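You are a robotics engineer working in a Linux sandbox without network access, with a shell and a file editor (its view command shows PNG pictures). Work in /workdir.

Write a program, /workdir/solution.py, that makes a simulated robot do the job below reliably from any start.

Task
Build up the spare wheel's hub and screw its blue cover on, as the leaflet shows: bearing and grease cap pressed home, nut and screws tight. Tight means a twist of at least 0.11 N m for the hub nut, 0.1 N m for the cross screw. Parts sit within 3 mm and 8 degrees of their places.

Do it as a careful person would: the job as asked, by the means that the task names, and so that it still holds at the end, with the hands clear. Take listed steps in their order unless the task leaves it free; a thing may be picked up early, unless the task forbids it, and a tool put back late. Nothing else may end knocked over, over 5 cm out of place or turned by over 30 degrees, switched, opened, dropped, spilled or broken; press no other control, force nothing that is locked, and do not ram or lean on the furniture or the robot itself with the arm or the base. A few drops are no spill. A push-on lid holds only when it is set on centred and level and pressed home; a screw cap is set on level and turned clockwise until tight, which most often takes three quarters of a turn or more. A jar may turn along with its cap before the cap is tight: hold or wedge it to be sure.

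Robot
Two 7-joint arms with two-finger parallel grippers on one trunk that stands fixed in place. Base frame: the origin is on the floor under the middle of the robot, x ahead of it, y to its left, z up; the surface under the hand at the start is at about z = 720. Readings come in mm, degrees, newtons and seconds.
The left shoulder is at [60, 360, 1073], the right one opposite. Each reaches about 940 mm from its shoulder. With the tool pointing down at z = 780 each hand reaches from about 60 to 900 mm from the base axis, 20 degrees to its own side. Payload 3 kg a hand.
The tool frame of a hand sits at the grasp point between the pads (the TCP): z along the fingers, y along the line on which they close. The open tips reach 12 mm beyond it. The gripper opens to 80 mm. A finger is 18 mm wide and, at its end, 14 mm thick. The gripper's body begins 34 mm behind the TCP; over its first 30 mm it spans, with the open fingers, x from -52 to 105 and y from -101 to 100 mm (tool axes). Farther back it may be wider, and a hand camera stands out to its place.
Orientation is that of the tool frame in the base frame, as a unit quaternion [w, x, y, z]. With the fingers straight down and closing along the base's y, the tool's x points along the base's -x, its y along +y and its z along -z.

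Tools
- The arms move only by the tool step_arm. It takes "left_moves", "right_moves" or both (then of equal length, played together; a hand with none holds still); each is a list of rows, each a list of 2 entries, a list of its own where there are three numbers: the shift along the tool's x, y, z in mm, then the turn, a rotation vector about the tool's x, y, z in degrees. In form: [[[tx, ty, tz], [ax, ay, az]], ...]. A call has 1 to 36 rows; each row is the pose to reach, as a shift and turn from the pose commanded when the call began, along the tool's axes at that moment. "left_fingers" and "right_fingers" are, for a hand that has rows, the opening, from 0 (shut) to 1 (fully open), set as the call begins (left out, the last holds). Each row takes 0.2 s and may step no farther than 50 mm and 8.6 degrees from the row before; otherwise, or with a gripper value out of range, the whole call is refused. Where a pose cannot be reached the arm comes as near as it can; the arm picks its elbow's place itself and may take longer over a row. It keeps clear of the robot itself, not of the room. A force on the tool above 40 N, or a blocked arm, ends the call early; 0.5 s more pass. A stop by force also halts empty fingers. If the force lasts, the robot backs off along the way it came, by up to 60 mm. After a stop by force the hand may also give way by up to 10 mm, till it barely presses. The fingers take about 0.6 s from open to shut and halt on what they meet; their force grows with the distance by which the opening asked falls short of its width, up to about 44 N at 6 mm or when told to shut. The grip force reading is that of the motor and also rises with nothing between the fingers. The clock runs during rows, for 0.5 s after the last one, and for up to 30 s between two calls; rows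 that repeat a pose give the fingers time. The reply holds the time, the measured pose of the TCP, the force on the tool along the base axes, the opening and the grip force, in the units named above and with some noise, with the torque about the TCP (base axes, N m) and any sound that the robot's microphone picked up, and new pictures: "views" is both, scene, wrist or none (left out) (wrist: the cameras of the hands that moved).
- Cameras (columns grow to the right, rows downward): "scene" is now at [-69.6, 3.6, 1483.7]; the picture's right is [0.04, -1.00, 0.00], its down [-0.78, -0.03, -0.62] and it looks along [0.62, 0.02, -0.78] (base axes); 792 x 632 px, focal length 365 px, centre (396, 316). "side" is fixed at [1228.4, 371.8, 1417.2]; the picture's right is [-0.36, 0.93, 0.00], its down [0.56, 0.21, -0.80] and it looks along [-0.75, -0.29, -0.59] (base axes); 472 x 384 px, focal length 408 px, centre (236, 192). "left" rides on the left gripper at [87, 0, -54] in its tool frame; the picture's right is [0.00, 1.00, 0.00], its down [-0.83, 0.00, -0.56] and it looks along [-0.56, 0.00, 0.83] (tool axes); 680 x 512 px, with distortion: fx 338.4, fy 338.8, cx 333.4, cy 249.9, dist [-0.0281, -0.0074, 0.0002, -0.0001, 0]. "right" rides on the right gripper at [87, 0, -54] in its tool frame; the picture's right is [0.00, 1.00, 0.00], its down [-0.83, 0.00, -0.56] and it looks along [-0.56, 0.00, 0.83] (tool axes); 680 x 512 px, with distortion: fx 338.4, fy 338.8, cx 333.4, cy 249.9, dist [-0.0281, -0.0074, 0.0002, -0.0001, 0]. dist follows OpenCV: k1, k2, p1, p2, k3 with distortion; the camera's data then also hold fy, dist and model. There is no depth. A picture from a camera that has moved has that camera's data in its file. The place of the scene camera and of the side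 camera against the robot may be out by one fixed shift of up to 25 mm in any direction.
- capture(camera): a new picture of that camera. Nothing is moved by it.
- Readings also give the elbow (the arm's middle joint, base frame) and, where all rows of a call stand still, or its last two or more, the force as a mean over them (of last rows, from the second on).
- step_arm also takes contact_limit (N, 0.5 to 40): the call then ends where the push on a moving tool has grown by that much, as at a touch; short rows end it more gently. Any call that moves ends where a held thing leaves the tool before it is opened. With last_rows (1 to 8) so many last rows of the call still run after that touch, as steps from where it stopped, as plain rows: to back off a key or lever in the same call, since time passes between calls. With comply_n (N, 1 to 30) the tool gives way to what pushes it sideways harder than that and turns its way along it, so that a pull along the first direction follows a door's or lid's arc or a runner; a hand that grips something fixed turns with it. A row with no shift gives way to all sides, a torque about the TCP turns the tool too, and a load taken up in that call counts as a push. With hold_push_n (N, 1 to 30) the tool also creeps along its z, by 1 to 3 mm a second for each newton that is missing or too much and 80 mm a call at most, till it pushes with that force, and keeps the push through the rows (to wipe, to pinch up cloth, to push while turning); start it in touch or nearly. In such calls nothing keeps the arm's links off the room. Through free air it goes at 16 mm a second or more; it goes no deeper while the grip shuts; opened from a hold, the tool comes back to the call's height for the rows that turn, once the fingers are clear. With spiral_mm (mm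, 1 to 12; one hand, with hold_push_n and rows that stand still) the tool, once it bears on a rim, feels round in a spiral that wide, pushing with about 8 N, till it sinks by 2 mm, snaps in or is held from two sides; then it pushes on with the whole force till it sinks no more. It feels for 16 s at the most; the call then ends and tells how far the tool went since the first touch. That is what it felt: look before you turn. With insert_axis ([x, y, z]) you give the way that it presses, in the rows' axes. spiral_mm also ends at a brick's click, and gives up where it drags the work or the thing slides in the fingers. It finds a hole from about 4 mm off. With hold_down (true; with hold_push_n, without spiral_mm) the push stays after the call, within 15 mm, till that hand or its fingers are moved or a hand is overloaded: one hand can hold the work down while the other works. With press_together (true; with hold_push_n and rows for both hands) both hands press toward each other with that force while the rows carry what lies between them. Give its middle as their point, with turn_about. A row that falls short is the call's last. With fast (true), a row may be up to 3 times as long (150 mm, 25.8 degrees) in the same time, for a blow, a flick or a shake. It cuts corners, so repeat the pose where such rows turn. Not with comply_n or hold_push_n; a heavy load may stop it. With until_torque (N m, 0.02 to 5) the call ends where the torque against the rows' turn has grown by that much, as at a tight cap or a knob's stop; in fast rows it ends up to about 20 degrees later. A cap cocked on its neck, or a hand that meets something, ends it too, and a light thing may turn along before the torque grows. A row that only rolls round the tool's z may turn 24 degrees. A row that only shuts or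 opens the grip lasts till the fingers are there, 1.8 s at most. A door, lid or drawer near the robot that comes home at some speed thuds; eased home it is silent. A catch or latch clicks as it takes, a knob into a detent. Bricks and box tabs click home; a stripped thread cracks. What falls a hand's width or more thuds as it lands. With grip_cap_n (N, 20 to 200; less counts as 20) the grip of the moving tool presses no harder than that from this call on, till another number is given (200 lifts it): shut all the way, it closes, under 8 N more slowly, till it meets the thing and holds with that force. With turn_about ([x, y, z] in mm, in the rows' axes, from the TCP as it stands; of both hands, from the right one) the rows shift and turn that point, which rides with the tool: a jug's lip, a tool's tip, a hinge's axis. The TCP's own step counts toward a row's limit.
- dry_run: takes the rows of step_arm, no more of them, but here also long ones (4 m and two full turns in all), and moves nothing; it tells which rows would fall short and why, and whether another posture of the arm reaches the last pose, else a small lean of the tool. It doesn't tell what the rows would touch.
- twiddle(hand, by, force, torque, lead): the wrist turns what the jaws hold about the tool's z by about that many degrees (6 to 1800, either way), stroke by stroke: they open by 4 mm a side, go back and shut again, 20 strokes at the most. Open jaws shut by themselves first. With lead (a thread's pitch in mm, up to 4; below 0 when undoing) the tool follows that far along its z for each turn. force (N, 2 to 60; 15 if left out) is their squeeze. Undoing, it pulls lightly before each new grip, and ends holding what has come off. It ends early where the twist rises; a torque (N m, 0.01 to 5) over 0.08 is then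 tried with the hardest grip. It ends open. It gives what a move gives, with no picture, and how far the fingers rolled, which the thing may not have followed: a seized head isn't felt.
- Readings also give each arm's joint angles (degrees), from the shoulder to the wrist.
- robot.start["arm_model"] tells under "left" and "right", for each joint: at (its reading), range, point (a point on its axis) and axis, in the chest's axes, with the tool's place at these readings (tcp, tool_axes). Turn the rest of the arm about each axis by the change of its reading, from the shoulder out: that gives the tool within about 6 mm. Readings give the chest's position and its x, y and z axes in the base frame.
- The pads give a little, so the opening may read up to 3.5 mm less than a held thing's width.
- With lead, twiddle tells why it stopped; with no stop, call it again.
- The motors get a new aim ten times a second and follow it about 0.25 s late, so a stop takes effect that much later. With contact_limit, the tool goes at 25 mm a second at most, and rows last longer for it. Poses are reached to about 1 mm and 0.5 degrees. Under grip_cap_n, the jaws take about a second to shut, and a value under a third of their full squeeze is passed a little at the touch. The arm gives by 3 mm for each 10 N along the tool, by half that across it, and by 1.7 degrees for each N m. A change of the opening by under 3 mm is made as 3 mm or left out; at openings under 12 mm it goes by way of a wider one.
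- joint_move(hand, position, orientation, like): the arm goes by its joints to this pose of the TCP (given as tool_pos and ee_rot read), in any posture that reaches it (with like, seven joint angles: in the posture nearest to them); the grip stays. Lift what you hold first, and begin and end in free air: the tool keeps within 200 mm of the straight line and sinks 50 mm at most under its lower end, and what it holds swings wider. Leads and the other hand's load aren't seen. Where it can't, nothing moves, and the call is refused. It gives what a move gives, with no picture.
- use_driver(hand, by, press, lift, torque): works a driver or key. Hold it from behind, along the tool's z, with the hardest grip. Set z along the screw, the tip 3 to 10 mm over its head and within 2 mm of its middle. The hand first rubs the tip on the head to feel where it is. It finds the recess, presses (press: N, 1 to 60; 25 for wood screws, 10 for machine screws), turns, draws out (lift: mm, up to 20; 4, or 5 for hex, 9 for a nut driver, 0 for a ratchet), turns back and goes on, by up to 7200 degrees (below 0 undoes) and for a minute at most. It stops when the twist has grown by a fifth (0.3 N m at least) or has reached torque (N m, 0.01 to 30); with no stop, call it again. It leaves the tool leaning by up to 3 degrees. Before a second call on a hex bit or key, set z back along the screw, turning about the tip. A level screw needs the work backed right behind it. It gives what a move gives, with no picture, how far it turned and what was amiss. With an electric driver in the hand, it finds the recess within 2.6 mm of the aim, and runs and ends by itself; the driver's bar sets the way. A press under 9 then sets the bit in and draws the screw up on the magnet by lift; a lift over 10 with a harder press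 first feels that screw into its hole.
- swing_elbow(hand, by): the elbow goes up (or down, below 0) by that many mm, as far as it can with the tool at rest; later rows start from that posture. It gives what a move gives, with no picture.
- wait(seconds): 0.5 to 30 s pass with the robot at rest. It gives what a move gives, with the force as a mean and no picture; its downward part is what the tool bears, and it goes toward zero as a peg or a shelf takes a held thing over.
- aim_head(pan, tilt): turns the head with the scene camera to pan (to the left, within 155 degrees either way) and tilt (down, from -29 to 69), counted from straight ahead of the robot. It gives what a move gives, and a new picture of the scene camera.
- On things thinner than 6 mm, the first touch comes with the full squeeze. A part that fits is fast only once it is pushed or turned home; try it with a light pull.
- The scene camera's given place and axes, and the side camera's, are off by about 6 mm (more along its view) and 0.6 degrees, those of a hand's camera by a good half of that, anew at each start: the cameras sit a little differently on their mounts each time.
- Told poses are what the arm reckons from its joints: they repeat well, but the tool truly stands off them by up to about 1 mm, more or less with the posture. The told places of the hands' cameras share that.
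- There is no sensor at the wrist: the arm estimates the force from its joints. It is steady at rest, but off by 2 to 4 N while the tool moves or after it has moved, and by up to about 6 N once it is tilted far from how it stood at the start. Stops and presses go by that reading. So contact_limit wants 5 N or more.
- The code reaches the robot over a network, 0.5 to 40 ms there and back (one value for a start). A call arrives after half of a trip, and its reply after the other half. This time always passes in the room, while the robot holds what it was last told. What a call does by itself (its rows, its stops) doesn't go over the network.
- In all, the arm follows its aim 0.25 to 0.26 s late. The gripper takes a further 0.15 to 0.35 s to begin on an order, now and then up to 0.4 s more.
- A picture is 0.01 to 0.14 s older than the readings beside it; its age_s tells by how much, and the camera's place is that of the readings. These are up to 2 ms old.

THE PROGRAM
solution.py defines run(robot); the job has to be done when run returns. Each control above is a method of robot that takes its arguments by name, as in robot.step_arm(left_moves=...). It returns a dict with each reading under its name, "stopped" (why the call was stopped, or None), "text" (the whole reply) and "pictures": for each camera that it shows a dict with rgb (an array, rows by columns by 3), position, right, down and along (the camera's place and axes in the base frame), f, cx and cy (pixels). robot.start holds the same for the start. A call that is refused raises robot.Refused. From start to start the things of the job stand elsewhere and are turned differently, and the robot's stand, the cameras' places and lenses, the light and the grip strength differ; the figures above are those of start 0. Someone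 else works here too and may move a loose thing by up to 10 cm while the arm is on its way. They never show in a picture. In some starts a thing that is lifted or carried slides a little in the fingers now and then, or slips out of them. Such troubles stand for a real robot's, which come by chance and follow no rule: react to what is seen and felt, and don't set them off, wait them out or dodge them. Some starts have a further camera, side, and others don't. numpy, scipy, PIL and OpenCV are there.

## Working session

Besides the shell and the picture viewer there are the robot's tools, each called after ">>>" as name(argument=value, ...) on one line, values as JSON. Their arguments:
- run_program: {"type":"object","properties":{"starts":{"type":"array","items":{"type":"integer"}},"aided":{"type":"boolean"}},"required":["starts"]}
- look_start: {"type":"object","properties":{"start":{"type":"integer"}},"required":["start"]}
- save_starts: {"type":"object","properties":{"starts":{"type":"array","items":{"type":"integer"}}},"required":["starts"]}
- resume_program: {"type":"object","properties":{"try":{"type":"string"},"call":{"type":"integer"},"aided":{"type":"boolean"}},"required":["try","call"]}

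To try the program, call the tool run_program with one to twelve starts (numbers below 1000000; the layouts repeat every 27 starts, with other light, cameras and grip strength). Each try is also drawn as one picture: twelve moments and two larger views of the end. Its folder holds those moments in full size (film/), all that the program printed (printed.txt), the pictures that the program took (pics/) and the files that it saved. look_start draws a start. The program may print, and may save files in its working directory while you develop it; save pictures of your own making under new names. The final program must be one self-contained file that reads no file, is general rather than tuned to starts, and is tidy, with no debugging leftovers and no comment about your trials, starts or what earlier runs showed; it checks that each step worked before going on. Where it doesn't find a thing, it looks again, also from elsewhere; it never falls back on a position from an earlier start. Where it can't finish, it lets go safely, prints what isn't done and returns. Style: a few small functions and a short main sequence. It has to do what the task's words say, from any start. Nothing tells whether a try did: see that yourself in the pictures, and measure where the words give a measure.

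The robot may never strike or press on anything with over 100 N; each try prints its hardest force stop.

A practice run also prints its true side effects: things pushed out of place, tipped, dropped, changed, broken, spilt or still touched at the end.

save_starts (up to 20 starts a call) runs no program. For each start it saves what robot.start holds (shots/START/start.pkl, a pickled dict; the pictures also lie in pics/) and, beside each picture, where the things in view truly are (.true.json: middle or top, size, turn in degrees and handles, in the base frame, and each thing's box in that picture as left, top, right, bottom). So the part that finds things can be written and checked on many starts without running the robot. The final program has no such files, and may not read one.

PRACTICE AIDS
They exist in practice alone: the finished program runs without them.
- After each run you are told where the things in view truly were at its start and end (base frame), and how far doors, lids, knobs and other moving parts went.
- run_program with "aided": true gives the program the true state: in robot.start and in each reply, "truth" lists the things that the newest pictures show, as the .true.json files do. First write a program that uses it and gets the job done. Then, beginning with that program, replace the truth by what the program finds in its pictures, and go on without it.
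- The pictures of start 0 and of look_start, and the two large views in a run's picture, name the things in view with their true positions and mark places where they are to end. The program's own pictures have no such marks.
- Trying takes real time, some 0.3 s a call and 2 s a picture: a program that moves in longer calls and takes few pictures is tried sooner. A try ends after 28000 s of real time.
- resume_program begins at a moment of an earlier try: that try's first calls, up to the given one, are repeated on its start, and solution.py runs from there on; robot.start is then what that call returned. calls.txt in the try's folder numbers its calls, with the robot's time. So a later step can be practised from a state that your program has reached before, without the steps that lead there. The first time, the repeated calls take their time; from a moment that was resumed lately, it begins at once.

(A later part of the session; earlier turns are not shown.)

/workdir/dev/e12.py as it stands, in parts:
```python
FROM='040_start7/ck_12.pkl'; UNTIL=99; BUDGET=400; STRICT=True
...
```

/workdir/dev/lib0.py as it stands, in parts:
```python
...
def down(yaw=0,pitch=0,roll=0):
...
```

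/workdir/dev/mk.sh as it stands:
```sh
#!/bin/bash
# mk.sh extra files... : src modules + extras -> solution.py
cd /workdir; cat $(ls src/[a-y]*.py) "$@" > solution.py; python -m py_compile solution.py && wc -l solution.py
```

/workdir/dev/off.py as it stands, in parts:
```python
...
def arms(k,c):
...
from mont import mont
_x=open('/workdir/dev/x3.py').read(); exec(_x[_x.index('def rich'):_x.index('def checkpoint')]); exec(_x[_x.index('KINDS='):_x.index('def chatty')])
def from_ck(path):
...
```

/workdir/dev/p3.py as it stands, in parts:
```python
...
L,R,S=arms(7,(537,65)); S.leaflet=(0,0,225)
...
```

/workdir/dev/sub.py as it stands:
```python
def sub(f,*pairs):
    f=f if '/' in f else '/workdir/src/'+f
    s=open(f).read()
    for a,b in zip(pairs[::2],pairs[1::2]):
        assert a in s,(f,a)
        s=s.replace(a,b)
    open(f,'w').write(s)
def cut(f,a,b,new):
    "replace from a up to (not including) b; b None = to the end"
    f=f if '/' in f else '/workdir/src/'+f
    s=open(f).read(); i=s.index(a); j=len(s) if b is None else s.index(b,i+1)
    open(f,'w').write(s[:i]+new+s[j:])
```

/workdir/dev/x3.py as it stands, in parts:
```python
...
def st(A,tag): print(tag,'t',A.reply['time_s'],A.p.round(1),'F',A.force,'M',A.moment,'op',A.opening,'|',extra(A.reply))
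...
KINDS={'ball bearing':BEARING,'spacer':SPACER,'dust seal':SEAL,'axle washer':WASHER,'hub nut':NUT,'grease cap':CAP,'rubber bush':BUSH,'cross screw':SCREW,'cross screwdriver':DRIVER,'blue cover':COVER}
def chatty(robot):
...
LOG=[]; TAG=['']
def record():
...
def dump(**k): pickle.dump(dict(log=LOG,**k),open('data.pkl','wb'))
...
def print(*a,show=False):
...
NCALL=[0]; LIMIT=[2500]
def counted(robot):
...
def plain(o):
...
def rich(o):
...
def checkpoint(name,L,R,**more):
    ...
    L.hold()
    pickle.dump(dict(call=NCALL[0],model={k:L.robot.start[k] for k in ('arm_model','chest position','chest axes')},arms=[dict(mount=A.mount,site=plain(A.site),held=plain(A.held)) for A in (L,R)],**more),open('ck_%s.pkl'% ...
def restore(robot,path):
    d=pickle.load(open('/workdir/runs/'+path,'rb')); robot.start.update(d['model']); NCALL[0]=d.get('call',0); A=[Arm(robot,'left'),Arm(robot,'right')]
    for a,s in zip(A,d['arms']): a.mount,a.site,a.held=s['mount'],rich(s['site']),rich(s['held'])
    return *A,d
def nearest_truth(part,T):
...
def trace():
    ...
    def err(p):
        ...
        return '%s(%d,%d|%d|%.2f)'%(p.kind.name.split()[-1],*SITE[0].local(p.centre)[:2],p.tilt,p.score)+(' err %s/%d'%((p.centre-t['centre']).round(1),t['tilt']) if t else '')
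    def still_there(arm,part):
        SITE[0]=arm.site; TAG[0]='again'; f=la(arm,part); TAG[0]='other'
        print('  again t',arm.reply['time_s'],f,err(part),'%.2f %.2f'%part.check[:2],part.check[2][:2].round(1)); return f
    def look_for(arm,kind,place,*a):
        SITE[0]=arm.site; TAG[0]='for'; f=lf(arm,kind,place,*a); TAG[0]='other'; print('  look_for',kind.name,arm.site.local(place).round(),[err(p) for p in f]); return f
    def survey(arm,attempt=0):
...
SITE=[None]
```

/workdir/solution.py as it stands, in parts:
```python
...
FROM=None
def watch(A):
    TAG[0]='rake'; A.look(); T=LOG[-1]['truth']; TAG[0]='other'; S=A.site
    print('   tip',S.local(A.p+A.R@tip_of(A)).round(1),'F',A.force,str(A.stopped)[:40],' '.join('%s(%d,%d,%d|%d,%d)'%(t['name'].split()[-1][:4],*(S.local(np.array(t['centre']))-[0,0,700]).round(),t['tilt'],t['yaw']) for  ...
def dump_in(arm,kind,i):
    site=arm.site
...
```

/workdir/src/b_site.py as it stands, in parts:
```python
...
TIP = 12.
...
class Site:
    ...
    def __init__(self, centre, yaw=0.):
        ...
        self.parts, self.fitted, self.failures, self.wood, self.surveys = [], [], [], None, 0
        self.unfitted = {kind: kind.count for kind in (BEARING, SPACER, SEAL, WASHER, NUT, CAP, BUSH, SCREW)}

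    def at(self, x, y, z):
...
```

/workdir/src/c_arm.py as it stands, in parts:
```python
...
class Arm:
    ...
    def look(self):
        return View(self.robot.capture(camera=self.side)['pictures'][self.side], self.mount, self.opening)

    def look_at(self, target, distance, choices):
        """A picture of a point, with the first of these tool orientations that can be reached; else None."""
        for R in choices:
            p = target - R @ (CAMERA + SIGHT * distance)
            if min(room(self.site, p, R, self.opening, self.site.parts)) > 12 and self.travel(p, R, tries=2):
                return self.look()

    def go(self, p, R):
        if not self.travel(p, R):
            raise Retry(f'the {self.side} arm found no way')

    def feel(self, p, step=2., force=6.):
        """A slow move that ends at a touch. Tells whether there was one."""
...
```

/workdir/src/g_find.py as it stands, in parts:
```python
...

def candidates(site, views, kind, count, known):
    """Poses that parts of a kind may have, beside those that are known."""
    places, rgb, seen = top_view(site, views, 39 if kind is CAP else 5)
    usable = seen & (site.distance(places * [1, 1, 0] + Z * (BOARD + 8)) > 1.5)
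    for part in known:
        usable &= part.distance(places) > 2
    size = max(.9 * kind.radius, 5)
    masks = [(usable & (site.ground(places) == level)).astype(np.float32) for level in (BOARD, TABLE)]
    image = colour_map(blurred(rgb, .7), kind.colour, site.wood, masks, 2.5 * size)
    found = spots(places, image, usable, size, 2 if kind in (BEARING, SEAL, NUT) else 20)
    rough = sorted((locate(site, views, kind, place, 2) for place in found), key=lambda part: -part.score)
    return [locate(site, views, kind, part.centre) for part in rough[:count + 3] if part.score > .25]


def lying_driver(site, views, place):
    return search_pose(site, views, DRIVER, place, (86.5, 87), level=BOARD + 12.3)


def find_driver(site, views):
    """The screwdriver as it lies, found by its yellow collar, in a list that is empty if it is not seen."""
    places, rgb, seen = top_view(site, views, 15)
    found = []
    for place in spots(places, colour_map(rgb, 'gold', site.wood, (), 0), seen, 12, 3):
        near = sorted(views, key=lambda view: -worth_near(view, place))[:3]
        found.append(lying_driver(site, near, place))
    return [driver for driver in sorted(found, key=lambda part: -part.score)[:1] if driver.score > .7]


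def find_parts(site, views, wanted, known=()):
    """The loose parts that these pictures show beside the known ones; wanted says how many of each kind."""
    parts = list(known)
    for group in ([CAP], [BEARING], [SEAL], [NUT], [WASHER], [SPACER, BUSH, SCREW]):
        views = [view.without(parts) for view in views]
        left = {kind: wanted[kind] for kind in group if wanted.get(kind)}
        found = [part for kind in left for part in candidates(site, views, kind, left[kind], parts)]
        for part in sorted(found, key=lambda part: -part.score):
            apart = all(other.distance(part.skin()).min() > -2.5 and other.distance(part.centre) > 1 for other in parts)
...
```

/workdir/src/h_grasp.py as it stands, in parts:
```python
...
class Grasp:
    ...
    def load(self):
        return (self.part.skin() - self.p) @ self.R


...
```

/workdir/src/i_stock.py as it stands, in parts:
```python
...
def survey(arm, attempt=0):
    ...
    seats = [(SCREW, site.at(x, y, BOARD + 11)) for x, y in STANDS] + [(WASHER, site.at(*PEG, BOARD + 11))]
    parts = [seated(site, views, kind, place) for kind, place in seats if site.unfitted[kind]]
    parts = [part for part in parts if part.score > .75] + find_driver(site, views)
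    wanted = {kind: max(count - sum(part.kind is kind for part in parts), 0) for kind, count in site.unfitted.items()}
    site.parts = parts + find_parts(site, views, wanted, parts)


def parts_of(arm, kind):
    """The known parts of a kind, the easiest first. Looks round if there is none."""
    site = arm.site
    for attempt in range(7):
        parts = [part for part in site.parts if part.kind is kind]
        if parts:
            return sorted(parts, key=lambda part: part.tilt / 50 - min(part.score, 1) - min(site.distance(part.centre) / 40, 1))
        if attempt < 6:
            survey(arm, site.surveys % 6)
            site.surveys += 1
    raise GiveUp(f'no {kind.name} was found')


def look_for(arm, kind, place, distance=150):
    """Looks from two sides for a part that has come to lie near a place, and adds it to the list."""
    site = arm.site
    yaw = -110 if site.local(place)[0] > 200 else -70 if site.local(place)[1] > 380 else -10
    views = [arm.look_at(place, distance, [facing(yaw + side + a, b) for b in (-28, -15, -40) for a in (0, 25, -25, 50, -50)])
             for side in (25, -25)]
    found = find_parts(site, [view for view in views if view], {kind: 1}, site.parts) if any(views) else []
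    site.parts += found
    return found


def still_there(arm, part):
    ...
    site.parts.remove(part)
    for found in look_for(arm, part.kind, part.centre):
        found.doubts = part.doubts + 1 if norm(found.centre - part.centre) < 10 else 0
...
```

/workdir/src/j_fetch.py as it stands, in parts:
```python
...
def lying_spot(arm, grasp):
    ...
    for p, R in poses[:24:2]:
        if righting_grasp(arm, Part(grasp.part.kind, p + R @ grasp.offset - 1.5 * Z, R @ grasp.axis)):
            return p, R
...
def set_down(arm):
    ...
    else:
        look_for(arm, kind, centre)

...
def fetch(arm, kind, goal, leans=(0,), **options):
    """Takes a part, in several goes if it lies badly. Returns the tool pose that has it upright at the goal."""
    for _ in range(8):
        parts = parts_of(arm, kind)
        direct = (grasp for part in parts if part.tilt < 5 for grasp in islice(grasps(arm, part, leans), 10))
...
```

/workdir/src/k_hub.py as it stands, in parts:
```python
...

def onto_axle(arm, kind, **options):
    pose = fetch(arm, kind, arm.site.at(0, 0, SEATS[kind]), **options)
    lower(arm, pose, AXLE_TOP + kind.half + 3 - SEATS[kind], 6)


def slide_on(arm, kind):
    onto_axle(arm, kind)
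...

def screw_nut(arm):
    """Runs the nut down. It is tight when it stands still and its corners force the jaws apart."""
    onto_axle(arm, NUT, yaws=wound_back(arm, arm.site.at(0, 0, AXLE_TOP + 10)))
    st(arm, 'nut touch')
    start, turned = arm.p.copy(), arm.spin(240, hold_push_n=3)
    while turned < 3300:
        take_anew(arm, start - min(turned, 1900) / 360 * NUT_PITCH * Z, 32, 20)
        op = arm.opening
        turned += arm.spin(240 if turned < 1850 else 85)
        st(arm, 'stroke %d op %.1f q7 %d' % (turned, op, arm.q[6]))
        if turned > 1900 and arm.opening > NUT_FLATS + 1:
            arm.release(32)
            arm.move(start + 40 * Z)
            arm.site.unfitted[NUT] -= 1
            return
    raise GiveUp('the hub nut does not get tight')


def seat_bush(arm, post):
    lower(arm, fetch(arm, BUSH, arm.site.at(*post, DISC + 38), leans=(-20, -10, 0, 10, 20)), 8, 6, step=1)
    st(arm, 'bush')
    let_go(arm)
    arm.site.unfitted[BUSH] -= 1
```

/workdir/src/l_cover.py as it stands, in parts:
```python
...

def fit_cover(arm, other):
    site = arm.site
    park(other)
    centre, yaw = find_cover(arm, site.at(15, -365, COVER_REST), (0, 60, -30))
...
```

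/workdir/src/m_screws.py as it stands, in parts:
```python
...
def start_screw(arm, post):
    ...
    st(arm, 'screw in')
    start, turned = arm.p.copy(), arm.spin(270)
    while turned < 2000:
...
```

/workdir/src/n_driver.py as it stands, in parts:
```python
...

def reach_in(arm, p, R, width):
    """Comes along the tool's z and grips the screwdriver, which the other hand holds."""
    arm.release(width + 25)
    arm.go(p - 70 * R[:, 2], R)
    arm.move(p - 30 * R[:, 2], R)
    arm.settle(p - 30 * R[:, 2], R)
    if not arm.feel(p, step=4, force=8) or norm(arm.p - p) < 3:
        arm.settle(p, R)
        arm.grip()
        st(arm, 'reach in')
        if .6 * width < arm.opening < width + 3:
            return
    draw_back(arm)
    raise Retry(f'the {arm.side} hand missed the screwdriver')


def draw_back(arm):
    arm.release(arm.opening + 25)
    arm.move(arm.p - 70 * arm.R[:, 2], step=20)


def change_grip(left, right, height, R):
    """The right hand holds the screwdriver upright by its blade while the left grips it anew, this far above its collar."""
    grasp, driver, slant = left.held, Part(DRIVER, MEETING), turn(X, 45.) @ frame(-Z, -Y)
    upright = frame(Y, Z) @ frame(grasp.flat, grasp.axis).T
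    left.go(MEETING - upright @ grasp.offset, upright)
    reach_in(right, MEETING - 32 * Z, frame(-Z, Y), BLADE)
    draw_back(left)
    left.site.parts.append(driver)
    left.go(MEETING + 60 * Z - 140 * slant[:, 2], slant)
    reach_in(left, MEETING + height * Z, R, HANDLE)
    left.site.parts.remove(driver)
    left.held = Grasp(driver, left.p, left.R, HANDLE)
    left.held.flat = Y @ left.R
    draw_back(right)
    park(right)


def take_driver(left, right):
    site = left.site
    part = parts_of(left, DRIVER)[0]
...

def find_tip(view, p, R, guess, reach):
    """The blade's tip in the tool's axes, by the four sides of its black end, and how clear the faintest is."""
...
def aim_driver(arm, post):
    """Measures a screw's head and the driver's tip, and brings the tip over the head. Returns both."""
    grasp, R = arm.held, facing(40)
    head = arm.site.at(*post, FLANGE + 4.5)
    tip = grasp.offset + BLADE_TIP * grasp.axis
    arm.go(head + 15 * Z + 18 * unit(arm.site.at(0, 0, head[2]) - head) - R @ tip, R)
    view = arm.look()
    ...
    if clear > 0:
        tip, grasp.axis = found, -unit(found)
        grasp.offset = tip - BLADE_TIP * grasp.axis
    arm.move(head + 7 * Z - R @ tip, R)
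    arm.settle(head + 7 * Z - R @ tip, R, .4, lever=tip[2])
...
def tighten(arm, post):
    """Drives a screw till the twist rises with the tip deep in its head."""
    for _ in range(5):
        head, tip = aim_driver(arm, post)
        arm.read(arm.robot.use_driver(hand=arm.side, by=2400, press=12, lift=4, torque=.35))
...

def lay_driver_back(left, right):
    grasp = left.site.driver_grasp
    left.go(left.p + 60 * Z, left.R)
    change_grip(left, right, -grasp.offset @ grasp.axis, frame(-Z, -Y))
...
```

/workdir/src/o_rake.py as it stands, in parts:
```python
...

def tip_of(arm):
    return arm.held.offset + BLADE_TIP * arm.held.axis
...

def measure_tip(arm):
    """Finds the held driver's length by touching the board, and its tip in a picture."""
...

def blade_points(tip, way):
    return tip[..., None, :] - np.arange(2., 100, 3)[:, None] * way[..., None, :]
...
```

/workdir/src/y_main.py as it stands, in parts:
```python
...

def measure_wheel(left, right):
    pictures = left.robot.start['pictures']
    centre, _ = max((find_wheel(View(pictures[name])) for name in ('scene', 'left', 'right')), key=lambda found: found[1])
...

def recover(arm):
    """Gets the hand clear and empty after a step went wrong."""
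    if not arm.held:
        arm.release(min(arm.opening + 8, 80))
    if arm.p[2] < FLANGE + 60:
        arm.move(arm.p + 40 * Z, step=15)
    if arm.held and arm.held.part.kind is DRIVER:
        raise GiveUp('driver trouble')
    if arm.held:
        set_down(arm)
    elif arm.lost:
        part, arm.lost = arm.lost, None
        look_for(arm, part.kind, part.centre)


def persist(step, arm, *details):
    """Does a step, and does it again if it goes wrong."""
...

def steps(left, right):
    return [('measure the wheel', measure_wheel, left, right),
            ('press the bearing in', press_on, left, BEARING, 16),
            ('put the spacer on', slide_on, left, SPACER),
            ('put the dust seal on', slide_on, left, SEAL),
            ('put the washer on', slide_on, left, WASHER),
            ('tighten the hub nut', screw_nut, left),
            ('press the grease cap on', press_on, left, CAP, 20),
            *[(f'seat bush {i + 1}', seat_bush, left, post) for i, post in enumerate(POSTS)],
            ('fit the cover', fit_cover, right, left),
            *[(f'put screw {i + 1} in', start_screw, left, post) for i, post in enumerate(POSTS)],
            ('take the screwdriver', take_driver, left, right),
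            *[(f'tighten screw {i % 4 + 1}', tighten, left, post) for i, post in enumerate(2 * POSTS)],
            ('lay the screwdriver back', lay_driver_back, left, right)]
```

```bash
cd /workdir; cp -r src src_049; cat > /tmp/ed.py <<'EOF'
exec(open('/workdir/dev/sub.py').read())
sub('b_site.py',"""        self.unfitted = {kind: kind.count for kind in (BEARING, SPACER, SEAL, WASHER, NUT, CAP, BUSH, SCREW)}
""","""        self.unfitted = {kind: kind.count for kind in (BEARING, SPACER, SEAL, WASHER, NUT, CAP, BUSH, SCREW, DRIVER)}
        self.driver_home = self.cover = None

    def missing(self):
        \"\"\"How many loose parts of each kind are not in the list.\"\"\"
        return {kind: max(count - sum(part.kind is kind for part in self.parts), 0)
                for kind, count in self.unfitted.items()}
""")
cut('c_arm.py',"    def look_at(self","    def go(self",'''    def look_at(self, target, distance, choices):
        """A picture of a point, with the first of these tool orientations that can be reached; else None."""
        load = self.held.load() if self.held else np.zeros((1, 3))
        aim = np.array([25, 0, load[:, 2].max() + 45]) if self.held else CAMERA + SIGHT * distance
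        for R in choices:
            p = target - R @ aim
            clear = [*room(self.site, p, R, self.opening, self.site.parts), self.site.distance(p + load @ R.T).min()]
            if min(clear) > 12 and self.travel(p, R, tries=2):
                view = self.look()
                return view.without([self.held.carried(self.p, self.R)] if self.held else [])

''')
sub('h_grasp.py',"""        return (self.part.skin() - self.p) @ self.R
""","""        return self.carried(np.zeros(3), np.eye(3)).skin()

    def carried(self, p, R):
        \"\"\"The part with the tool at this pose.\"\"\"
        return Part(self.part.kind, p + R @ self.offset, R @ self.axis)
""")
cut('g_find.py',"def candidates(",None,'''def candidates(site, views, kind, count, known):
    """Poses that parts of a kind may have, beside those that are known."""
    places, rgb, seen = top_view(site, views, {CAP: 39, DRIVER: 15}.get(kind, 5))
    usable = seen & (site.distance(places * [1, 1, 0] + Z * (BOARD + 8)) > 1.5)
    for part in known:
        usable &= part.distance(places) > 2
    size = max(.9 * kind.radius, 5)
    masks = [(usable & (site.ground(places) == level)).astype(np.float32) for level in (BOARD, TABLE)]
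    image = colour_map(blurred(rgb, .7), kind.colour, site.wood, masks, 2.5 * size)
    found = spots(places, image, usable, size, 3 if kind.colour in ('red', 'orange', 'gold') else 20)
    if kind is DRIVER:
        return [lying_driver(site, views, place) for place in found]
    rough = sorted((locate(site, views, kind, place, 2) for place in found), key=lambda part: -part.score)
    return [locate(site, views, kind, part.centre) for part in rough[:count + 3] if part.score > .25]


def lying_driver(site, views, place):
    views = sorted(views, key=lambda view: -worth_near(view, place))[:3]
    return search_pose(site, views, DRIVER, place, (86.5, 87), level=site.ground(place) + 12.3)


def find_parts(site, views, wanted):
    """Adds to the list the parts that these pictures show, and returns them; wanted says how many of each kind."""
    parts, known = site.parts, len(site.parts)
    for group in ([DRIVER], [CAP], [BEARING], [SEAL], [NUT], [WASHER], [SPACER, BUSH, SCREW]):
        views = [view.without(parts) for view in views]
        left = {kind: wanted[kind] for kind in group if wanted.get(kind)}
        found = [part for kind in left for part in candidates(site, views, kind, left[kind], parts)]
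        for part in sorted(found, key=lambda part: -part.score):
            apart = all(other.distance(part.skin()).min() > -2.5 and other.distance(part.centre) > 1 for other in parts)
            in_vain = sum(norm(grasp.part.centre - part.centre) < 5 for grasp in site.failures)
            if part.score > (.7 if part.kind is DRIVER else .55) + .1 * in_vain and apart and left[part.kind]:
                parts.append(part)
                left[part.kind] -= 1
    return parts[known:]
''')
cut('i_stock.py',"    parts = [seated(","def still_there",'''    parts = [seated(site, views, kind, place) for kind, place in seats if site.unfitted[kind]]
    site.parts = [part for part in parts if part.score > .75]
    find_parts(site, views, site.missing())


def parts_of(arm, kind):
    """The known parts of a kind, the easiest first. Looks round if there is none, and rakes the dark gap."""
    site = arm.site
    for attempt in range(8):
        parts = [part for part in site.parts if part.kind is kind]
        if parts:
            return sorted(parts, key=lambda part: part.tilt / 50 - min(part.score, 1) - min(site.distance(part.centre) / 40, 1))
        if attempt == 2 and kind not in (CAP, DRIVER):
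            rake_out(arm)
        elif attempt < 7:
            survey(arm, site.surveys % 6)
            site.surveys += 1
    raise GiveUp(f'no {kind.name} was found')


def look_for(arm, wanted, place):
    """Looks from two sides for parts that have come to lie near a place, and adds them to the list."""
    site = arm.site
    yaw = -110 if site.local(place)[0] > 200 else -70 if site.local(place)[1] > 380 else -10
    views = [arm.look_at(place, 150, [facing(yaw + side + a, b) for b in (-28, -15, -40) for a in (0, 25, -25, 50, -50)])
             for side in (25, -25)]
    return find_parts(site, [view for view in views if view], wanted) if any(views) else []


''')
sub('i_stock.py',"look_for(arm, part.kind, part.centre)","look_for(arm, {part.kind: 1}, part.centre)")
sub('j_fetch.py',"look_for(arm, kind, centre)","look_for(arm, {kind: 1}, centre)",
"Part(grasp.part.kind, p + R @ grasp.offset - 1.5 * Z, R @ grasp.axis)","grasp.carried(p - 1.5 * Z, R)",
"""    for _ in range(8):
        parts = parts_of(arm, kind)""","""    lay_driver_back(arm)
    for _ in range(8):
        parts = parts_of(arm, kind)""")

# hub
cut('k_hub.py',"def onto_axle","def slide_on",'''def onto_axle(arm, kind, **options):
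    pose = fetch(arm, kind, arm.site.at(0, 0, SEATS[kind]), **options)
    lower(arm, pose, AXLE_TOP + kind.half + 3 - SEATS[kind], 2.5 if kind is NUT else 6)


''')
cut('k_hub.py',"def screw_nut","def seat_bush",'''def screw_nut(arm):
    """Runs the nut down. It is tight when it stands still and its corners force the jaws apart."""
    site = arm.site
    onto_axle(arm, NUT, yaws=wound_back(arm, site.at(0, 0, AXLE_TOP + 10)))
    st(arm, 'nut touch')
    start, turned = site.at(0, 0, arm.p[2]), arm.spin(240, hold_push_n=3)
    while turned < 3300:
        take_anew(arm, start - min(turned, 1900) / 360 * NUT_PITCH * Z, 32, 20)
        op = arm.opening
        if arm.opening < NUT_FLATS - 3:
            raise Retry('the hub nut has not stayed on the axle')
        turned += arm.spin(240 if turned < 1850 else 85)
        st(arm, 'stroke %d op %.1f q7 %d' % (turned, op, arm.q[6]))
        if turned > 1900 and arm.opening > NUT_FLATS + 1:
            arm.release(32)
            arm.move(start + 40 * Z)
            arm.lost, site.unfitted[NUT] = None, 0
            return
    raise GiveUp('the hub nut does not get tight')


''')
cut('m_screws.py',"    start, turned",None,'''    start, turned = arm.site.at(*post, arm.p[2]), arm.spin(270)
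    while turned < 2000:
        take_anew(arm, np.r_[start[:2], max(start[2] - turned / 360, hole[2] + TIP + 1.5)], 16, 200)
        turned += arm.spin(300)
        st(arm, 'stroke %d' % turned)
    arm.release(16)
    arm.move(start + 40 * Z)
    arm.lost = None
    arm.site.unfitted[SCREW] -= 1
''')

# driver
cut('n_driver.py',"def reach_in","def find_tip",'''def reach_in(arm, p, R, width):
    """Comes along the tool's z and grips the screwdriver, which the other hand holds."""
    arm.release(width + 25)
    arm.go(p - 70 * R[:, 2], R)
    arm.move(p - 30 * R[:, 2], R)
    arm.settle(p - 30 * R[:, 2], R)
    if not arm.feel(p, step=4, force=8) or norm(arm.p - p) < 3:
        arm.settle(p, R)
        arm.grip()
        st(arm, 'reach in')
        if .6 * width < arm.opening < width + 3:
            arm.held = Grasp(Part(DRIVER, MEETING), arm.p, arm.R, width)
            arm.held.flat = Y @ arm.R
            return draw_back(arm.other)
    draw_back(arm)
    raise Retry(f'the {arm.side} hand missed the screwdriver')


def draw_back(arm):
    arm.release(arm.opening + 25)
    arm.move(arm.p - 70 * arm.R[:, 2], step=20)


def change_grip(left, height, R):
    """The right hand holds the screwdriver upright by its blade while the left grips it anew, this far above its collar."""
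    right, grasp, slant = left.other, left.held, turn(X, 45.) @ frame(-Z, -Y)
    if grasp:
        upright = frame(Y, Z) @ frame(grasp.flat, grasp.axis).T
        left.go(MEETING - upright @ grasp.offset, upright)
        reach_in(right, MEETING - 32 * Z, frame(-Z, Y), BLADE)
    left.site.parts.append(Part(DRIVER, MEETING))
    try:
        left.go(MEETING + 60 * Z - 140 * slant[:, 2], slant)
        reach_in(left, MEETING + height * Z, R, HANDLE)
    finally:
        left.site.parts.pop()
    park(right)


def driver_grasp(arm, part):
    """A grasp across the handle of the screwdriver as it lies."""
    site = arm.site
    others = [other for other in site.parts if other is not part]
    for along, roll in ((50, 0), (50, 15), (35, 0), (35, 15), (0, 0), (0, 15), (0, -15)):
        R = frame(-part.axis, -Z) @ turn(X, roll)
        grasp = Grasp(part, part.centre + along * part.axis + Z, R, HANDLE)
        if min(room(site, grasp.p, R, grasp.opening, others)) > 3 and np.isfinite(arm.effort(grasp.before(50), R)):
            print('  driver grasp', along, roll)
            return grasp
    raise GiveUp('the screwdriver is out of reach')


def take_driver(arm):
    """Brings the screwdriver into the left hand, held from behind, unless it is there."""
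    site = arm.site
    if not (arm.held or arm.other.held):
        grasp = driver_grasp(arm, parts_of(arm, DRIVER)[0])
        take(arm, grasp)
        arm.held.flat, site.driver_home = -Z, site.driver_home or grasp
        st(arm, 'driver')
    if not arm.held or arm.held.axis[2] > -.9:
        change_grip(arm, 67, frame(-X, -Z))


def lay_driver_back(arm):
    """Puts the screwdriver where it lay, unless it is there."""
    site, home = arm.site, arm.site.driver_home
    if not home:
        return
    take_driver(arm)
    if arm.p[2] < 1050:
        arm.go(arm.p + 60 * Z, arm.R)
    change_grip(arm, -home.offset @ home.axis, frame(-Z, -Y))
    lower(arm, (home.p, home.R), 12, 20)
    st(arm, 'laid')
    let_go(arm)
    site.parts.append(home.part)
    site.driver_home = None


def tip_of(arm):
    return arm.held.offset + BLADE_TIP * arm.held.axis


def set_tip(arm, tip):
    arm.held.axis = -unit(tip)
    arm.held.offset = tip - BLADE_TIP * arm.held.axis


''')
sub('n_driver.py',"""    grasp, R = arm.held, facing(40)
    head = arm.site.at(*post, FLANGE + 4.5)
    tip = grasp.offset + BLADE_TIP * grasp.axis
""","""    head, tip, R = arm.site.at(*post, FLANGE + 4.5), tip_of(arm), facing(40)
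""","""        tip, grasp.axis = found, -unit(found)
        grasp.offset = tip - BLADE_TIP * grasp.axis
""","""        set_tip(arm, tip := found)
""","""    for _ in range(5):
        head, tip = aim""","""    take_driver(arm)
    for _ in range(5):
        head, tip = aim""")
s=open('/workdir/src/n_driver.py').read(); s=s[:s.rindex('\n\ndef lay_driver_back(left, right)')]; open('/workdir/src/n_driver.py','w').write(s)

cut('o_rake.py',"def tip_of","def measure_tip","")
cut('o_rake.py',"def blade_points",None,'''def blade_points(tips, way):
    return tips[..., None, :] - np.r_[1.5:30:2, 30:100:5][:, None] * way[..., None, :]


def blade_clearance(site, parts, tips, way):
    """For rows of tip places and directions: how far the blade is from these parts and from all that is fixed."""
    blade = blade_points(tips, way)
    near = [site.distance(blade), site.floor_distance(blade)[..., 2:]] + [part.distance(blade) for part in parts]
    return np.min([distances.min(-1) for distances in near], axis=0) - 2.5


def in_gap(site, part):
    x, y, _ = site.local(part.centre)
    return x < BOARD_END + 4 and y > BOARD_SIDE and part.kind.radius < (WALL - BOARD_SIDE) / 2


def gap_stroke(site, x):
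    """Tip places and tool axes that sweep the gap from behind x, and on past the board's end."""
    blade = blade_points(site.at(x, LANE, TABLE + 1.5), site.axes @ tilted(132, 90))
    back = next(back for back in range(0, 900, 3) if all(
        part.distance(blade - back * site.axes[:, 0]).min() > 6.5 for part in site.parts))
    stations = [(x - back, LANE, 90), (max(x - back, 150), LANE, 90), (BOARD_END + 10, LANE, 70),
                (BOARD_END + 18, LANE - 6, 65), (BOARD_END + 45, LANE - 12, 55)]
    return [(site.at(x, y, TABLE + 1.5), frame(Z, site.axes @ tilted(132, heading))) for x, y, heading in stations]


def openness(site, places, parts):
    """How much room a part has at these places; on the table the board counts as in its way."""
    near = [site.distance(places), box_distance(site.local(places), (-300, -500, 0), (BOARD_END, BOARD_SIDE, BOARD))]
    near[1] = np.where(places[:, 2] > BOARD, 99, 1.3 * near[1])
    return -np.log(sum(np.exp(-distances / 15) for distances in near + [part.distance(places) + 15 for part in parts]))


def poke_stroke(arm, part):
    """Tip places and tool axes that push a part a little way toward open ground; None if it cannot be done."""
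    site = arm.site
    others = [other for other in site.parts if other is not part]
    heading, yaw, pitch = grid(np.arange(0, 360, 10), np.arange(-150, 61, 30), (0, -15, -28, -40)).T
    push, R = tilted(90 + 0 * heading, heading), facing(yaw, pitch)
    way = R @ unit(tip_of(arm))
    middle = part.centre + way * ((site.ground(part.centre) + 1.5 - part.centre[2]) / way[:, 2])[:, None]
    behind = np.array([part.depth(direction) for direction in push]) + 5.5 - pitch / 15
    first, last = middle - push * behind[:, None], middle + push * 22
    clear = [blade_clearance(site, site.parts, first + up * Z, way) for up in (0, 10, 25)]
    clear += [blade_clearance(site, others, tips, way) for tips in (middle, last)]
    gain = openness(site, part.centre + 25 * push, others) - np.abs(pitch) / 150 - np.abs(yaw + 70) / 600
    for i in sorted(np.flatnonzero(np.min(clear, axis=0) > .8), key=lambda i: -gain[i])[:150]:
        hands = [tip - R[i] @ tip_of(arm) for tip in (first[i], first[i] + 45 * Z, last[i])]
        if all(min(room(site, p, R[i], arm.opening, [])) > 8 and np.isfinite(arm.effort(p, R[i])) for p in hands):
            return [(first[i], R[i]), (last[i], R[i])]


def stroke(arm, stations):
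    """Sets the blade in at the first station and moves it through the others, till something resists."""
    (p, R), *rest = [(tip - R @ tip_of(arm), R) for tip, R in stations]
    arm.go(p + 45 * Z, R)
    arm.move(p + 15 * Z, R, step=15)
    arm.settle(p + 15 * Z, R, .5, lever=180)
    free = not arm.feel(p, force=7)
    for p, R in rest:
        free = free and arm.move(p, R, step=5, contact_limit=8)
        watch(arm)
    end = arm.p + arm.R @ tip_of(arm)
    arm.move(arm.p - 3 * unit(stations[1][0] - stations[0][0]) + 45 * Z, step=15)
    return end


def rake(arm, stations):
    """Makes a stroke and looks for the parts that it has moved."""
    site = arm.site
    end = stroke(arm, stations)
    tips = np.concatenate([np.linspace(a, b, 60) for (a, _), (b, _) in zip(stations, stations[1:])])
    site.parts = [part for part in site.parts if part.distance(tips).min() > 14]
    look_for(arm, {**site.missing(), DRIVER: 0}, end)


def rake_out(arm):
    """Pushes the parts that no grasp reaches into the open with the screwdriver's blade."""
    site, in_reach, swept = arm.site, [], False
    take_driver(arm)
    measure_tip(arm)
    for _ in range(20):
        in_reach += [part for part in site.parts if part not in in_reach and any_grasp(arm, part, alone=True)]
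        stuck = sorted((part for part in site.parts if part not in in_reach), key=lambda part: -part.centre[0])
        strokes = (gap_stroke(site, site.local(part.centre)[0]) if in_gap(site, part) else poke_stroke(arm, part)
                   for part in stuck)
        stations = next(filter(None, strokes), None)
        print('RAKE', [(part.kind.name, site.local(part.centre).round(), round(part.tilt)) for part in stuck])
        if not stations and not swept and sum(site.missing().values()) > 1:
            stations, swept = gap_stroke(site, -150), True
        if not stations:
            break
        rake(arm, stations)
    lay_driver_back(arm)
''')

cut('y_main.py',"def measure_wheel(left, right):\n","    pictures","def measure_wheel(left):\n    right = left.other\n")
cut('y_main.py',"def recover","def persist",'''def recover(arm):
    """Gets the hand clear, and empty of all but the screwdriver, after a step went wrong."""
    arm.other.hold()
    if not arm.held:
        arm.release(min(arm.opening + 8, 80))
    if arm.p[2] < FLANGE + 60:
        arm.move(arm.p + 40 * Z, step=15)
    if arm.held and arm.held.part.kind not in (DRIVER, COVER):
        set_down(arm)
    elif arm.lost and not (arm.held or arm.other.held):
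        part, arm.lost = arm.lost, None
        look_for(arm, {part.kind: 1}, part.centre)


''')
cut('y_main.py',"def steps",None,'''def steps(left, right):
    return [('measure the wheel', measure_wheel, left),
            ('press the bearing in', press_on, left, BEARING, 16),
            ('put the spacer on', slide_on, left, SPACER),
            ('put the dust seal on', slide_on, left, SEAL),
            ('put the washer on', slide_on, left, WASHER),
            ('tighten the hub nut', screw_nut, left),
            ('press the grease cap on', press_on, left, CAP, 20),
            *[(f'seat bush {i + 1}', seat_bush, left, post) for i, post in enumerate(POSTS)],
            ('fit the cover', fit_cover, right),
            *[(f'put screw {i + 1} in', start_screw, left, post) for i, post in enumerate(POSTS)],
            *[(f'tighten screw {i % 4 + 1}', tighten, left, post) for i, post in enumerate(2 * POSTS)],
            ('lay the screwdriver back', lay_driver_back, left),
            ('draw the hand back', park, left)]
''')
sub('l_cover.py',"""def fit_cover(arm, other):
    site = arm.site
""","""def fit_cover(arm):
    site, other = arm.site, arm.other
    lay_driver_back(other)
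""")
sub('/workdir/dev/x3.py',"""    def look_for(arm,kind,place,*a):
        SITE[0]=arm.site; TAG[0]='for'; f=lf(arm,kind,place,*a); TAG[0]='other'; print('  look_for',kind.name,arm.site.local(place).round(),[err(p) for p in f]); return f""",
"""    def look_for(arm,wanted,place,*a):
        SITE[0]=arm.site; TAG[0]='for'; f=lf(arm,wanted,place,*a); TAG[0]='other'; print('  look_for',[k.name.split()[-1] for k in wanted for i in range(wanted[k])],arm.site.local(place).round(),[err(p) for p in f]); return f""",
"held=plain(A.held))","held=plain(A.held),lost=plain(A.lost))",
"rich(s['site']),rich(s['held'])\n    return *A,d","rich(s['site']),rich(s['held']); a.lost=rich(s.get('lost')); a.site.unfitted.setdefault(DRIVER,1)\n    A[0].other,A[1].other=A[1],A[0]\n    return *A,d")
open('/workdir/dev/x3.py','a').write('''def watch(A):
    TAG[0]='rake'; A.look(); T=LOG[-1]['truth'] or []; TAG[0]='other'; S=A.site
    print('   tip',S.local(A.p+A.R@tip_of(A)).round(1),'F',A.force,str(A.stopped)[:40],' '.join('%s(%d,%d,%d|%d,%d)'%(t['name'].split()[-1][:4],*(S.local(np.array(t['centre']))-[0,0,700]).round(),t['tilt'],t['yaw']) for t in T if t['name'] in KINDS and norm(np.array(t['centre'])-A.p-A.R@tip_of(A))<60))
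''')
open('/workdir/dev/e12.py','w').write('''FROM=None; UNTIL=99; BUDGET=4000; STRICT=False
def run(robot):
    record(); chatty(robot); counted(robot); trace()
    if FROM: L,R,d=restore(robot,FROM); first=d['step']
    else: L,R,first=Arm(robot,'left'),Arm(robot,'right'),0
    L.other,R.other=R,L; LIMIT[0]=NCALL[0]+BUDGET
    try:
        for i,(name,*step) in list(enumerate(steps(L,R)))[first:UNTIL]:
            TAG[0]='wheel' if i==0 else 'other'
            step[0](*step[1:]) if STRICT else persist(*step)
            kind=[k for k in step if isinstance(k,Kind)] or {screw_nut:[NUT],seat_bush:[BUSH],start_screw:[SCREW]}.get(step[0])
            print('DONE',name,'t',L.reply['time_s'],seen(L,kind[0]) if kind else '')
            checkpoint(str(i+1),L,R,step=i+1)
        print('ALL DONE t',L.reply['time_s'],'calls',NCALL[0],show=True)
    except (GiveUp,Retry) as e: print('GIVEUP',name,e,show=True)
    finally: dump(left=(L.site.origin,L.site.yaw,L.mount))
''')
EOF
python /tmp/ed.py; dev/mk.sh dev/x3.py dev/e12.py; python -m pyflakes solution.py 2>/dev/null | head; ls shots | wc -l; cat dev/p3.py | head -30
```

```text
1911 solution.py
30
exec(open('/workdir/dev/off.py').read())
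L,R,S=arms(7,(537,65)); S.leaflet=(0,0,225)
def code(part):
    S.parts=[part]
    if righting_grasp(L,part): return 'R'
    g=any_grasp(L,part)
    return '-' if not g else 's' if g.square else 'p'
t0=time.time()
for x,y in eval(sys.argv[1]):
    out=''
    for h in range(0,360,30):
        a=tilted(80,h); c=resting(S,SCREW,S.at(x,y,0)[None],a[None])[0]
        out+=code(Part(SCREW,c,a))
    out+=' '
    for h in range(0,180,45):
        a=tilted(90,h); c=resting(S,BUSH,S.at(x,y,0)[None],a[None])[0]
        out+=code(Part(BUSH,c,a))
    out+=' '+code(Part(BUSH,resting(S,BUSH,S.at(x,y,0)[None],Z[None])[0]))
    print(x,y,out,'%.0fs'%(time.time()-t0),flush=True)
```

```bash
cd /workdir; cat dev/v5.py | head -20; ls runs | sed 's/_start.*//' | sort | uniq -c | tail -16 | tr '\n' ' '; df -h /workdir | tail -1
```

```text
import json,glob,numpy as np
seen=set()
for k in range(27):
    T={}
    for f in glob.glob(f'shots/{k}/pics/*.true.json')+glob.glob(f'shots/{k}/*.true.json'):
        j=json.load(open(f)); j=j if isinstance(j,list) else j['things']
        for t in j: T[(t['name'],tuple(t['centre']))]=t
    w=[t['centre'] for t in T.values() if t['name']=='spare wheel']+[np.add(t['centre'],(-125,-280,0)).tolist() for t in T.values() if t['name']=='axle washer']; w=w[0]
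    out=[]
    for t in T.values():
        x,y,z=t['centre'][0]-w[0],t['centre'][1]-w[1],t['centre'][2]
        n=t['name']
        if n in('grease cap',) or (n in('ball bearing','spacer','dust seal','hub nut','rubber bush','axle washer') and (t['tilt']>5 or y>440)) or (n=='cross screw' and t['tilt']>5): out.append('%s(%d,%d,%d|%d)'%(n.split()[-1][:4],x,y,z-700,t['tilt']))
    print(k,w[:2],' '.join(sorted(out)))
      1 033       1 034       2 035      12 036       1 037       2 038       6 039       1 040       1 041       1 042       1 043       1 044       1 045       1 046       1 047      10 049 /dev/vda        252G  2.6G   79G   4% /
```

```bash
cd /workdir; python dev/v5.py | sed -n '4p;17p;21p;24p'; cat > dev/p5.py <<'EOF'
exec(open('/workdir/dev/off.py').read())
for c in ((537,65),(437,65),(587,215)):
  L,R,S=arms(7,c); S.leaflet=(0,0,225)
  L.held=Grasp(Part(DRIVER,np.array([0,0,-67.])),np.zeros(3),facing(0),HANDLE); L.opening=31
  for kind,x,y,t,h in ((BUSH,240,462,0,0),(BUSH,239,445,0,0),(SCREW,245,465,80,10),(SCREW,250,477,80,0),(SCREW,120,195,80,150),(SCREW,-60,220,80,10),(BUSH,100,205,0,0)):
    t0=time.time(); a=tilted(t,h); part=Part(kind,resting(S,kind,S.at(x,y,0)[None],a[None])[0],a); S.parts=[part]
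    g=any_grasp(L,part,alone=True); t1=time.time()
    s=poke_stroke(L,part)
    print(c,kind.name,x,y,bool(g),s and (S.local(s[0][0]).round(),S.local(s[1][0]).round(),s[0][1][:,2].round(2)*100),'%.1f %.1f'%(t1-t0,time.time()-t1))
  print([np.isfinite(L.effort(tip-R_@tip_of(L),R_)) for tip,R_ in gap_stroke(S,-150)])
EOF
python dev/p5.py
```

```text
3 [487.0, 115.0] bush(190,453,37|0) cap(106,450,51|0) scre(-54,357,36|80) scre(-86,451,36|80) seal(10,465,32|37)
16 [537.0, 115.0] cap(216,457,50|12) scre(-61,371,36|80) scre(0,243,36|80) scre(144,428,36|80) seal(34,444,35|0)
20 [537.0, 65.0] bush(-52,469,28|90) bush(187,470,28|90) cap(188,403,51|0) scre(-19,468,24|80) scre(-58,355,36|80) scre(0,247,36|80) seal(235,463,30|27)
23 [487.0, 115.0] bear(237,293,33|38) bush(-3,469,28|26) cap(48,397,51|0) scre(117,457,36|80) scre(5,239,36|80) scre(59,467,24|80)
(537, 65) rubber bush 240 462 False (array([228., 474., 722.]), array([257., 450., 722.]), array([ -0.,  47., -88.])) 0.1 0.1
(537, 65) rubber bush 239 445 False (array([234., 461., 722.]), array([247., 426., 722.]), array([ -0.,  47., -88.])) 0.1 0.1
(537, 65) screw 245 465 False (array([235., 478., 722.]), array([259., 450., 722.]), array([ -0.,  47., -88.])) 0.0 0.2
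(537, 65) screw 250 477 False (array([232., 482., 722.]), array([272., 475., 722.]), array([ -0.,  47., -88.])) 0.1 0.1
(537, 65) screw 120 195 False (array([128., 181., 734.]), array([109., 214., 734.]), array([   0.,    0., -100.])) 0.4 0.1
(537, 65) screw -60 220 False (array([-43., 217., 734.]), array([-82., 224., 734.]), array([   0.,    0., -100.])) 0.4 0.1
(537, 65) rubber bush 100 205 False (array([ 87., 203., 734.]), array([122., 209., 734.]), array([   0.,    0., -100.])) 0.6 0.1
[np.True_, np.True_, np.True_, np.True_, np.True_]
(437, 65) rubber bush 240 462 False (array([227., 473., 722.]), array([256., 449., 722.]), array([-23.,  41., -88.])) 0.1 0.1
(437, 65) rubber bush 239 445 False (array([233., 461., 722.]), array([246., 426., 722.]), array([-23.,  41., -88.])) 0.1 0.1
(437, 65) screw 245 465 False (array([234., 478., 722.]), array([258., 450., 722.]), array([-23.,  41., -88.])) 0.1 0.1
(437, 65) screw 250 477 False (array([231., 482., 722.]), array([271., 475., 722.]), array([-23.,  41., -88.])) 0.1 0.1
(437, 65) screw 120 195 False (array([128., 181., 734.]), array([109., 214., 734.]), array([   0.,    0., -100.])) 0.4 0.1
(437, 65) screw -60 220 False (array([-43., 217., 734.]), array([-82., 224., 734.]), array([   0.,    0., -100.])) 0.3 0.1
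(437, 65) rubber bush 100 205 False (array([ 87., 203., 734.]), array([122., 209., 734.]), array([   0.,    0., -100.])) 0.6 0.1
[np.False_, np.True_, np.True_, np.True_, np.True_]
(587, 215) rubber bush 240 462 False (array([228., 474., 722.]), array([257., 450., 722.]), array([ -0.,  47., -88.])) 0.1 0.1
(587, 215) rubber bush 239 445 False (array([234., 461., 722.]), array([247., 426., 722.]), array([ -0.,  47., -88.])) 0.1 0.1
(587, 215) screw 245 465 False (array([235., 478., 722.]), array([259., 450., 722.]), array([ -0.,  47., -88.])) 0.1 0.1
(587, 215) screw 250 477 False (array([232., 482., 722.]), array([272., 475., 722.]), array([ 23.,  41., -88.])) 0.0 0.1
(587, 215) screw 120 195 False (array([128., 181., 734.]), array([109., 214., 734.]), array([   0.,    0., -100.])) 0.3 0.1
(587, 215) screw -60 220 False (array([-43., 217., 734.]), array([-82., 224., 734.]), array([   0.,    0., -100.])) 0.4 0.1
(587, 215) rubber bush 100 205 False (array([ 87., 203., 734.]), array([122., 209., 734.]), array([   0.,    0., -100.])) 0.6 0.1
[np.True_, np.True_, np.True_, np.True_, np.True_]
```

```bash
cd /workdir; cat > dev/p6.py <<'EOF'
exec(open('/workdir/dev/off.py').read())
L,R,S=arms(7,(487,115)); S.leaflet=(0,0,225)
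part=Part(SEAL,S.at(10,465,732),tilted(37,90)); S.parts=[part]
for g in islice(chain(grasps(L,part,np.arange(-150,151,5),True),grasps(L,part,None,True)),4): print(g.square,S.local(g.p),g.R[:,2]*100,g.R[:,1]*100,g.offset)
L,R,S=arms(7,(437,65)); S.leaflet=(0,0,225)
L.held=Grasp(Part(DRIVER,np.array([0,0,-67.])),np.zeros(3),facing(0),HANDLE); L.opening=31
for x in (-150,-120,-90,-60,-30):
    out=[]
    for h in (90,105,120):
      for up in (Z,unit(Z+X),unit(Z-X)):
        R_=frame(up,tilted(132,h)); out.append(L.effort(S.at(x,LANE,721.5)-R_@tip_of(L),R_))
    print(x,np.array(out))
EOF
python dev/p6.py; python dev/v5.py | grep -oE "(bush|scre)\(-?[0-9]+,4[6-9][0-9]" | grep -oE "\(-?[0-9]+" | tr -d '(' | sort -n | tr '\n' ' '; python dev/v5.py | grep -oE "(bush|scre|bear|spac|nut|seal)\(-?[0-9]+" | grep -oE "\(-?[0-9]+" | tr -d '(' | sort -n | sed -n '1,4p;$p' | tr '\n' ' '
```

```text
-150 [inf inf inf 3.4 1.3 3.4 0.3 0.3 0.3]
-120 [2.3 2.3 2.2 0.9 0.7 0.9 0.1 0.1 0.1]
-90 [2.9 3.2 2.2 0.4 0.3 0.4 0.1 0.1 0.1]
-60 [0.9 1.4 1.1 0.2 0.2 0.2 0.1 0.1 0.1]
-30 [0.5 0.5 0.6 0.2 0.2 0.2 0.1 0.1 0.1]
-58 -52 -19 -12 -12 -7 -3 2 9 27 55 58 59 66 73 92 131 137 187 191 225 238 -86 -83 -74 -63 264 
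```

```bash
cd /workdir; cat > /tmp/ed.py <<'EOF'
exec(open('/workdir/dev/sub.py').read())
sub('o_rake.py',"""        hands = [tip - R[i] @ tip_of(arm) for tip in (first[i], first[i] + 45 * Z, last[i])]
        if all(min(room(site, p, R[i], arm.opening, [])) > 8 and np.isfinite(arm.effort(p, R[i])) for p in hands):
            return [(first[i], R[i]), (last[i], R[i])]
""","""        if in_reach(arm, (first[i], last[i]), R[i]):
            return [(first[i], R[i]), (last[i], R[i])]


def hook_stroke(arm, part):
    \"\"\"Tip places and tool axes that pull a ring by its bore from the edge of the gap onto the board.\"\"\"
    first = part.centre * [1, 1, 0] + (BOARD + 1.5) * Z
    tips = first, first - 40 * arm.site.axes[:, 1]
    for R in (frame(tilted(90, heading), tilted(lean, 90)) for lean in (165, 155) for heading in (-90, -120, -60, 180, 0)):
        if in_reach(arm, tips, R):
            return [(tip, R) for tip in tips]


def in_reach(arm, tips, R):
    hands = [tip - R @ tip_of(arm) for tip in (*tips, tips[0] + 45 * Z)]
    return all(min(room(arm.site, p, R, arm.opening, [])) > 8 and np.isfinite(arm.effort(p, R)) for p in hands)


def freeing_stroke(arm, part):
    x, y, _ = arm.site.local(part.centre)
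    if x > BOARD_END + 4 or y < BOARD_SIDE - 4:
        return poke_stroke(arm, part)
    return hook_stroke(arm, part) if part.kind.bore > 5 and part.centre[2] > BOARD - 4 else gap_stroke(arm.site, x)
""","""    site, in_reach, swept = arm.site, [], False""","""    site, free, swept = arm.site, [], False""",
"""        in_reach += [part for part in site.parts if part not in in_reach and any_grasp(arm, part, alone=True)]
        stuck = sorted((part for part in site.parts if part not in in_reach), key=lambda part: -part.centre[0])
        strokes = (gap_stroke(site, site.local(part.centre)[0]) if in_gap(site, part) else poke_stroke(arm, part)
                   for part in stuck)
        stations = next(filter(None, strokes), None)
""","""        free += [part for part in site.parts if part not in free and any_grasp(arm, part, alone=True)]
        stuck = sorted((part for part in site.parts if part not in free), key=lambda part: -part.centre[0])
        stations = next(filter(None, (freeing_stroke(arm, part) for part in stuck)), None)
""","gap_stroke(site, -150)","gap_stroke(site, -115)")
cut('o_rake.py',"def in_gap","def gap_stroke","")
EOF
python /tmp/ed.py; dev/mk.sh dev/x3.py dev/e12.py
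```

```text
1924 solution.py
```

```bash
cd /workdir; cat > /tmp/ed.py <<'EOF'
exec(open('/workdir/dev/sub.py').read())
sub('o_rake.py',"def rake_out(arm):","def rake_out(arm, kind):",
'''    site, free, swept = arm.site, [], False
''','''    site, free, swept = arm.site, [], False
    kinds = [kind] if site.unfitted[CAP] else [BUSH, SCREW]
''',"if part not in free and any_grasp(arm, part, alone=True)]","if part not in free and (part.kind not in kinds or any_grasp(arm, part, alone=True))]",
"sum(site.missing().values()) > 1","any(site.missing()[kind] for kind in kinds)")
sub('i_stock.py',"rake_out(arm)","rake_out(arm, kind)")
sub('j_fetch.py',"rake_out(arm)","rake_out(arm, kind)")
EOF
python /tmp/ed.py; dev/mk.sh dev/x3.py dev/e12.py
```

```text
1925 solution.py
```

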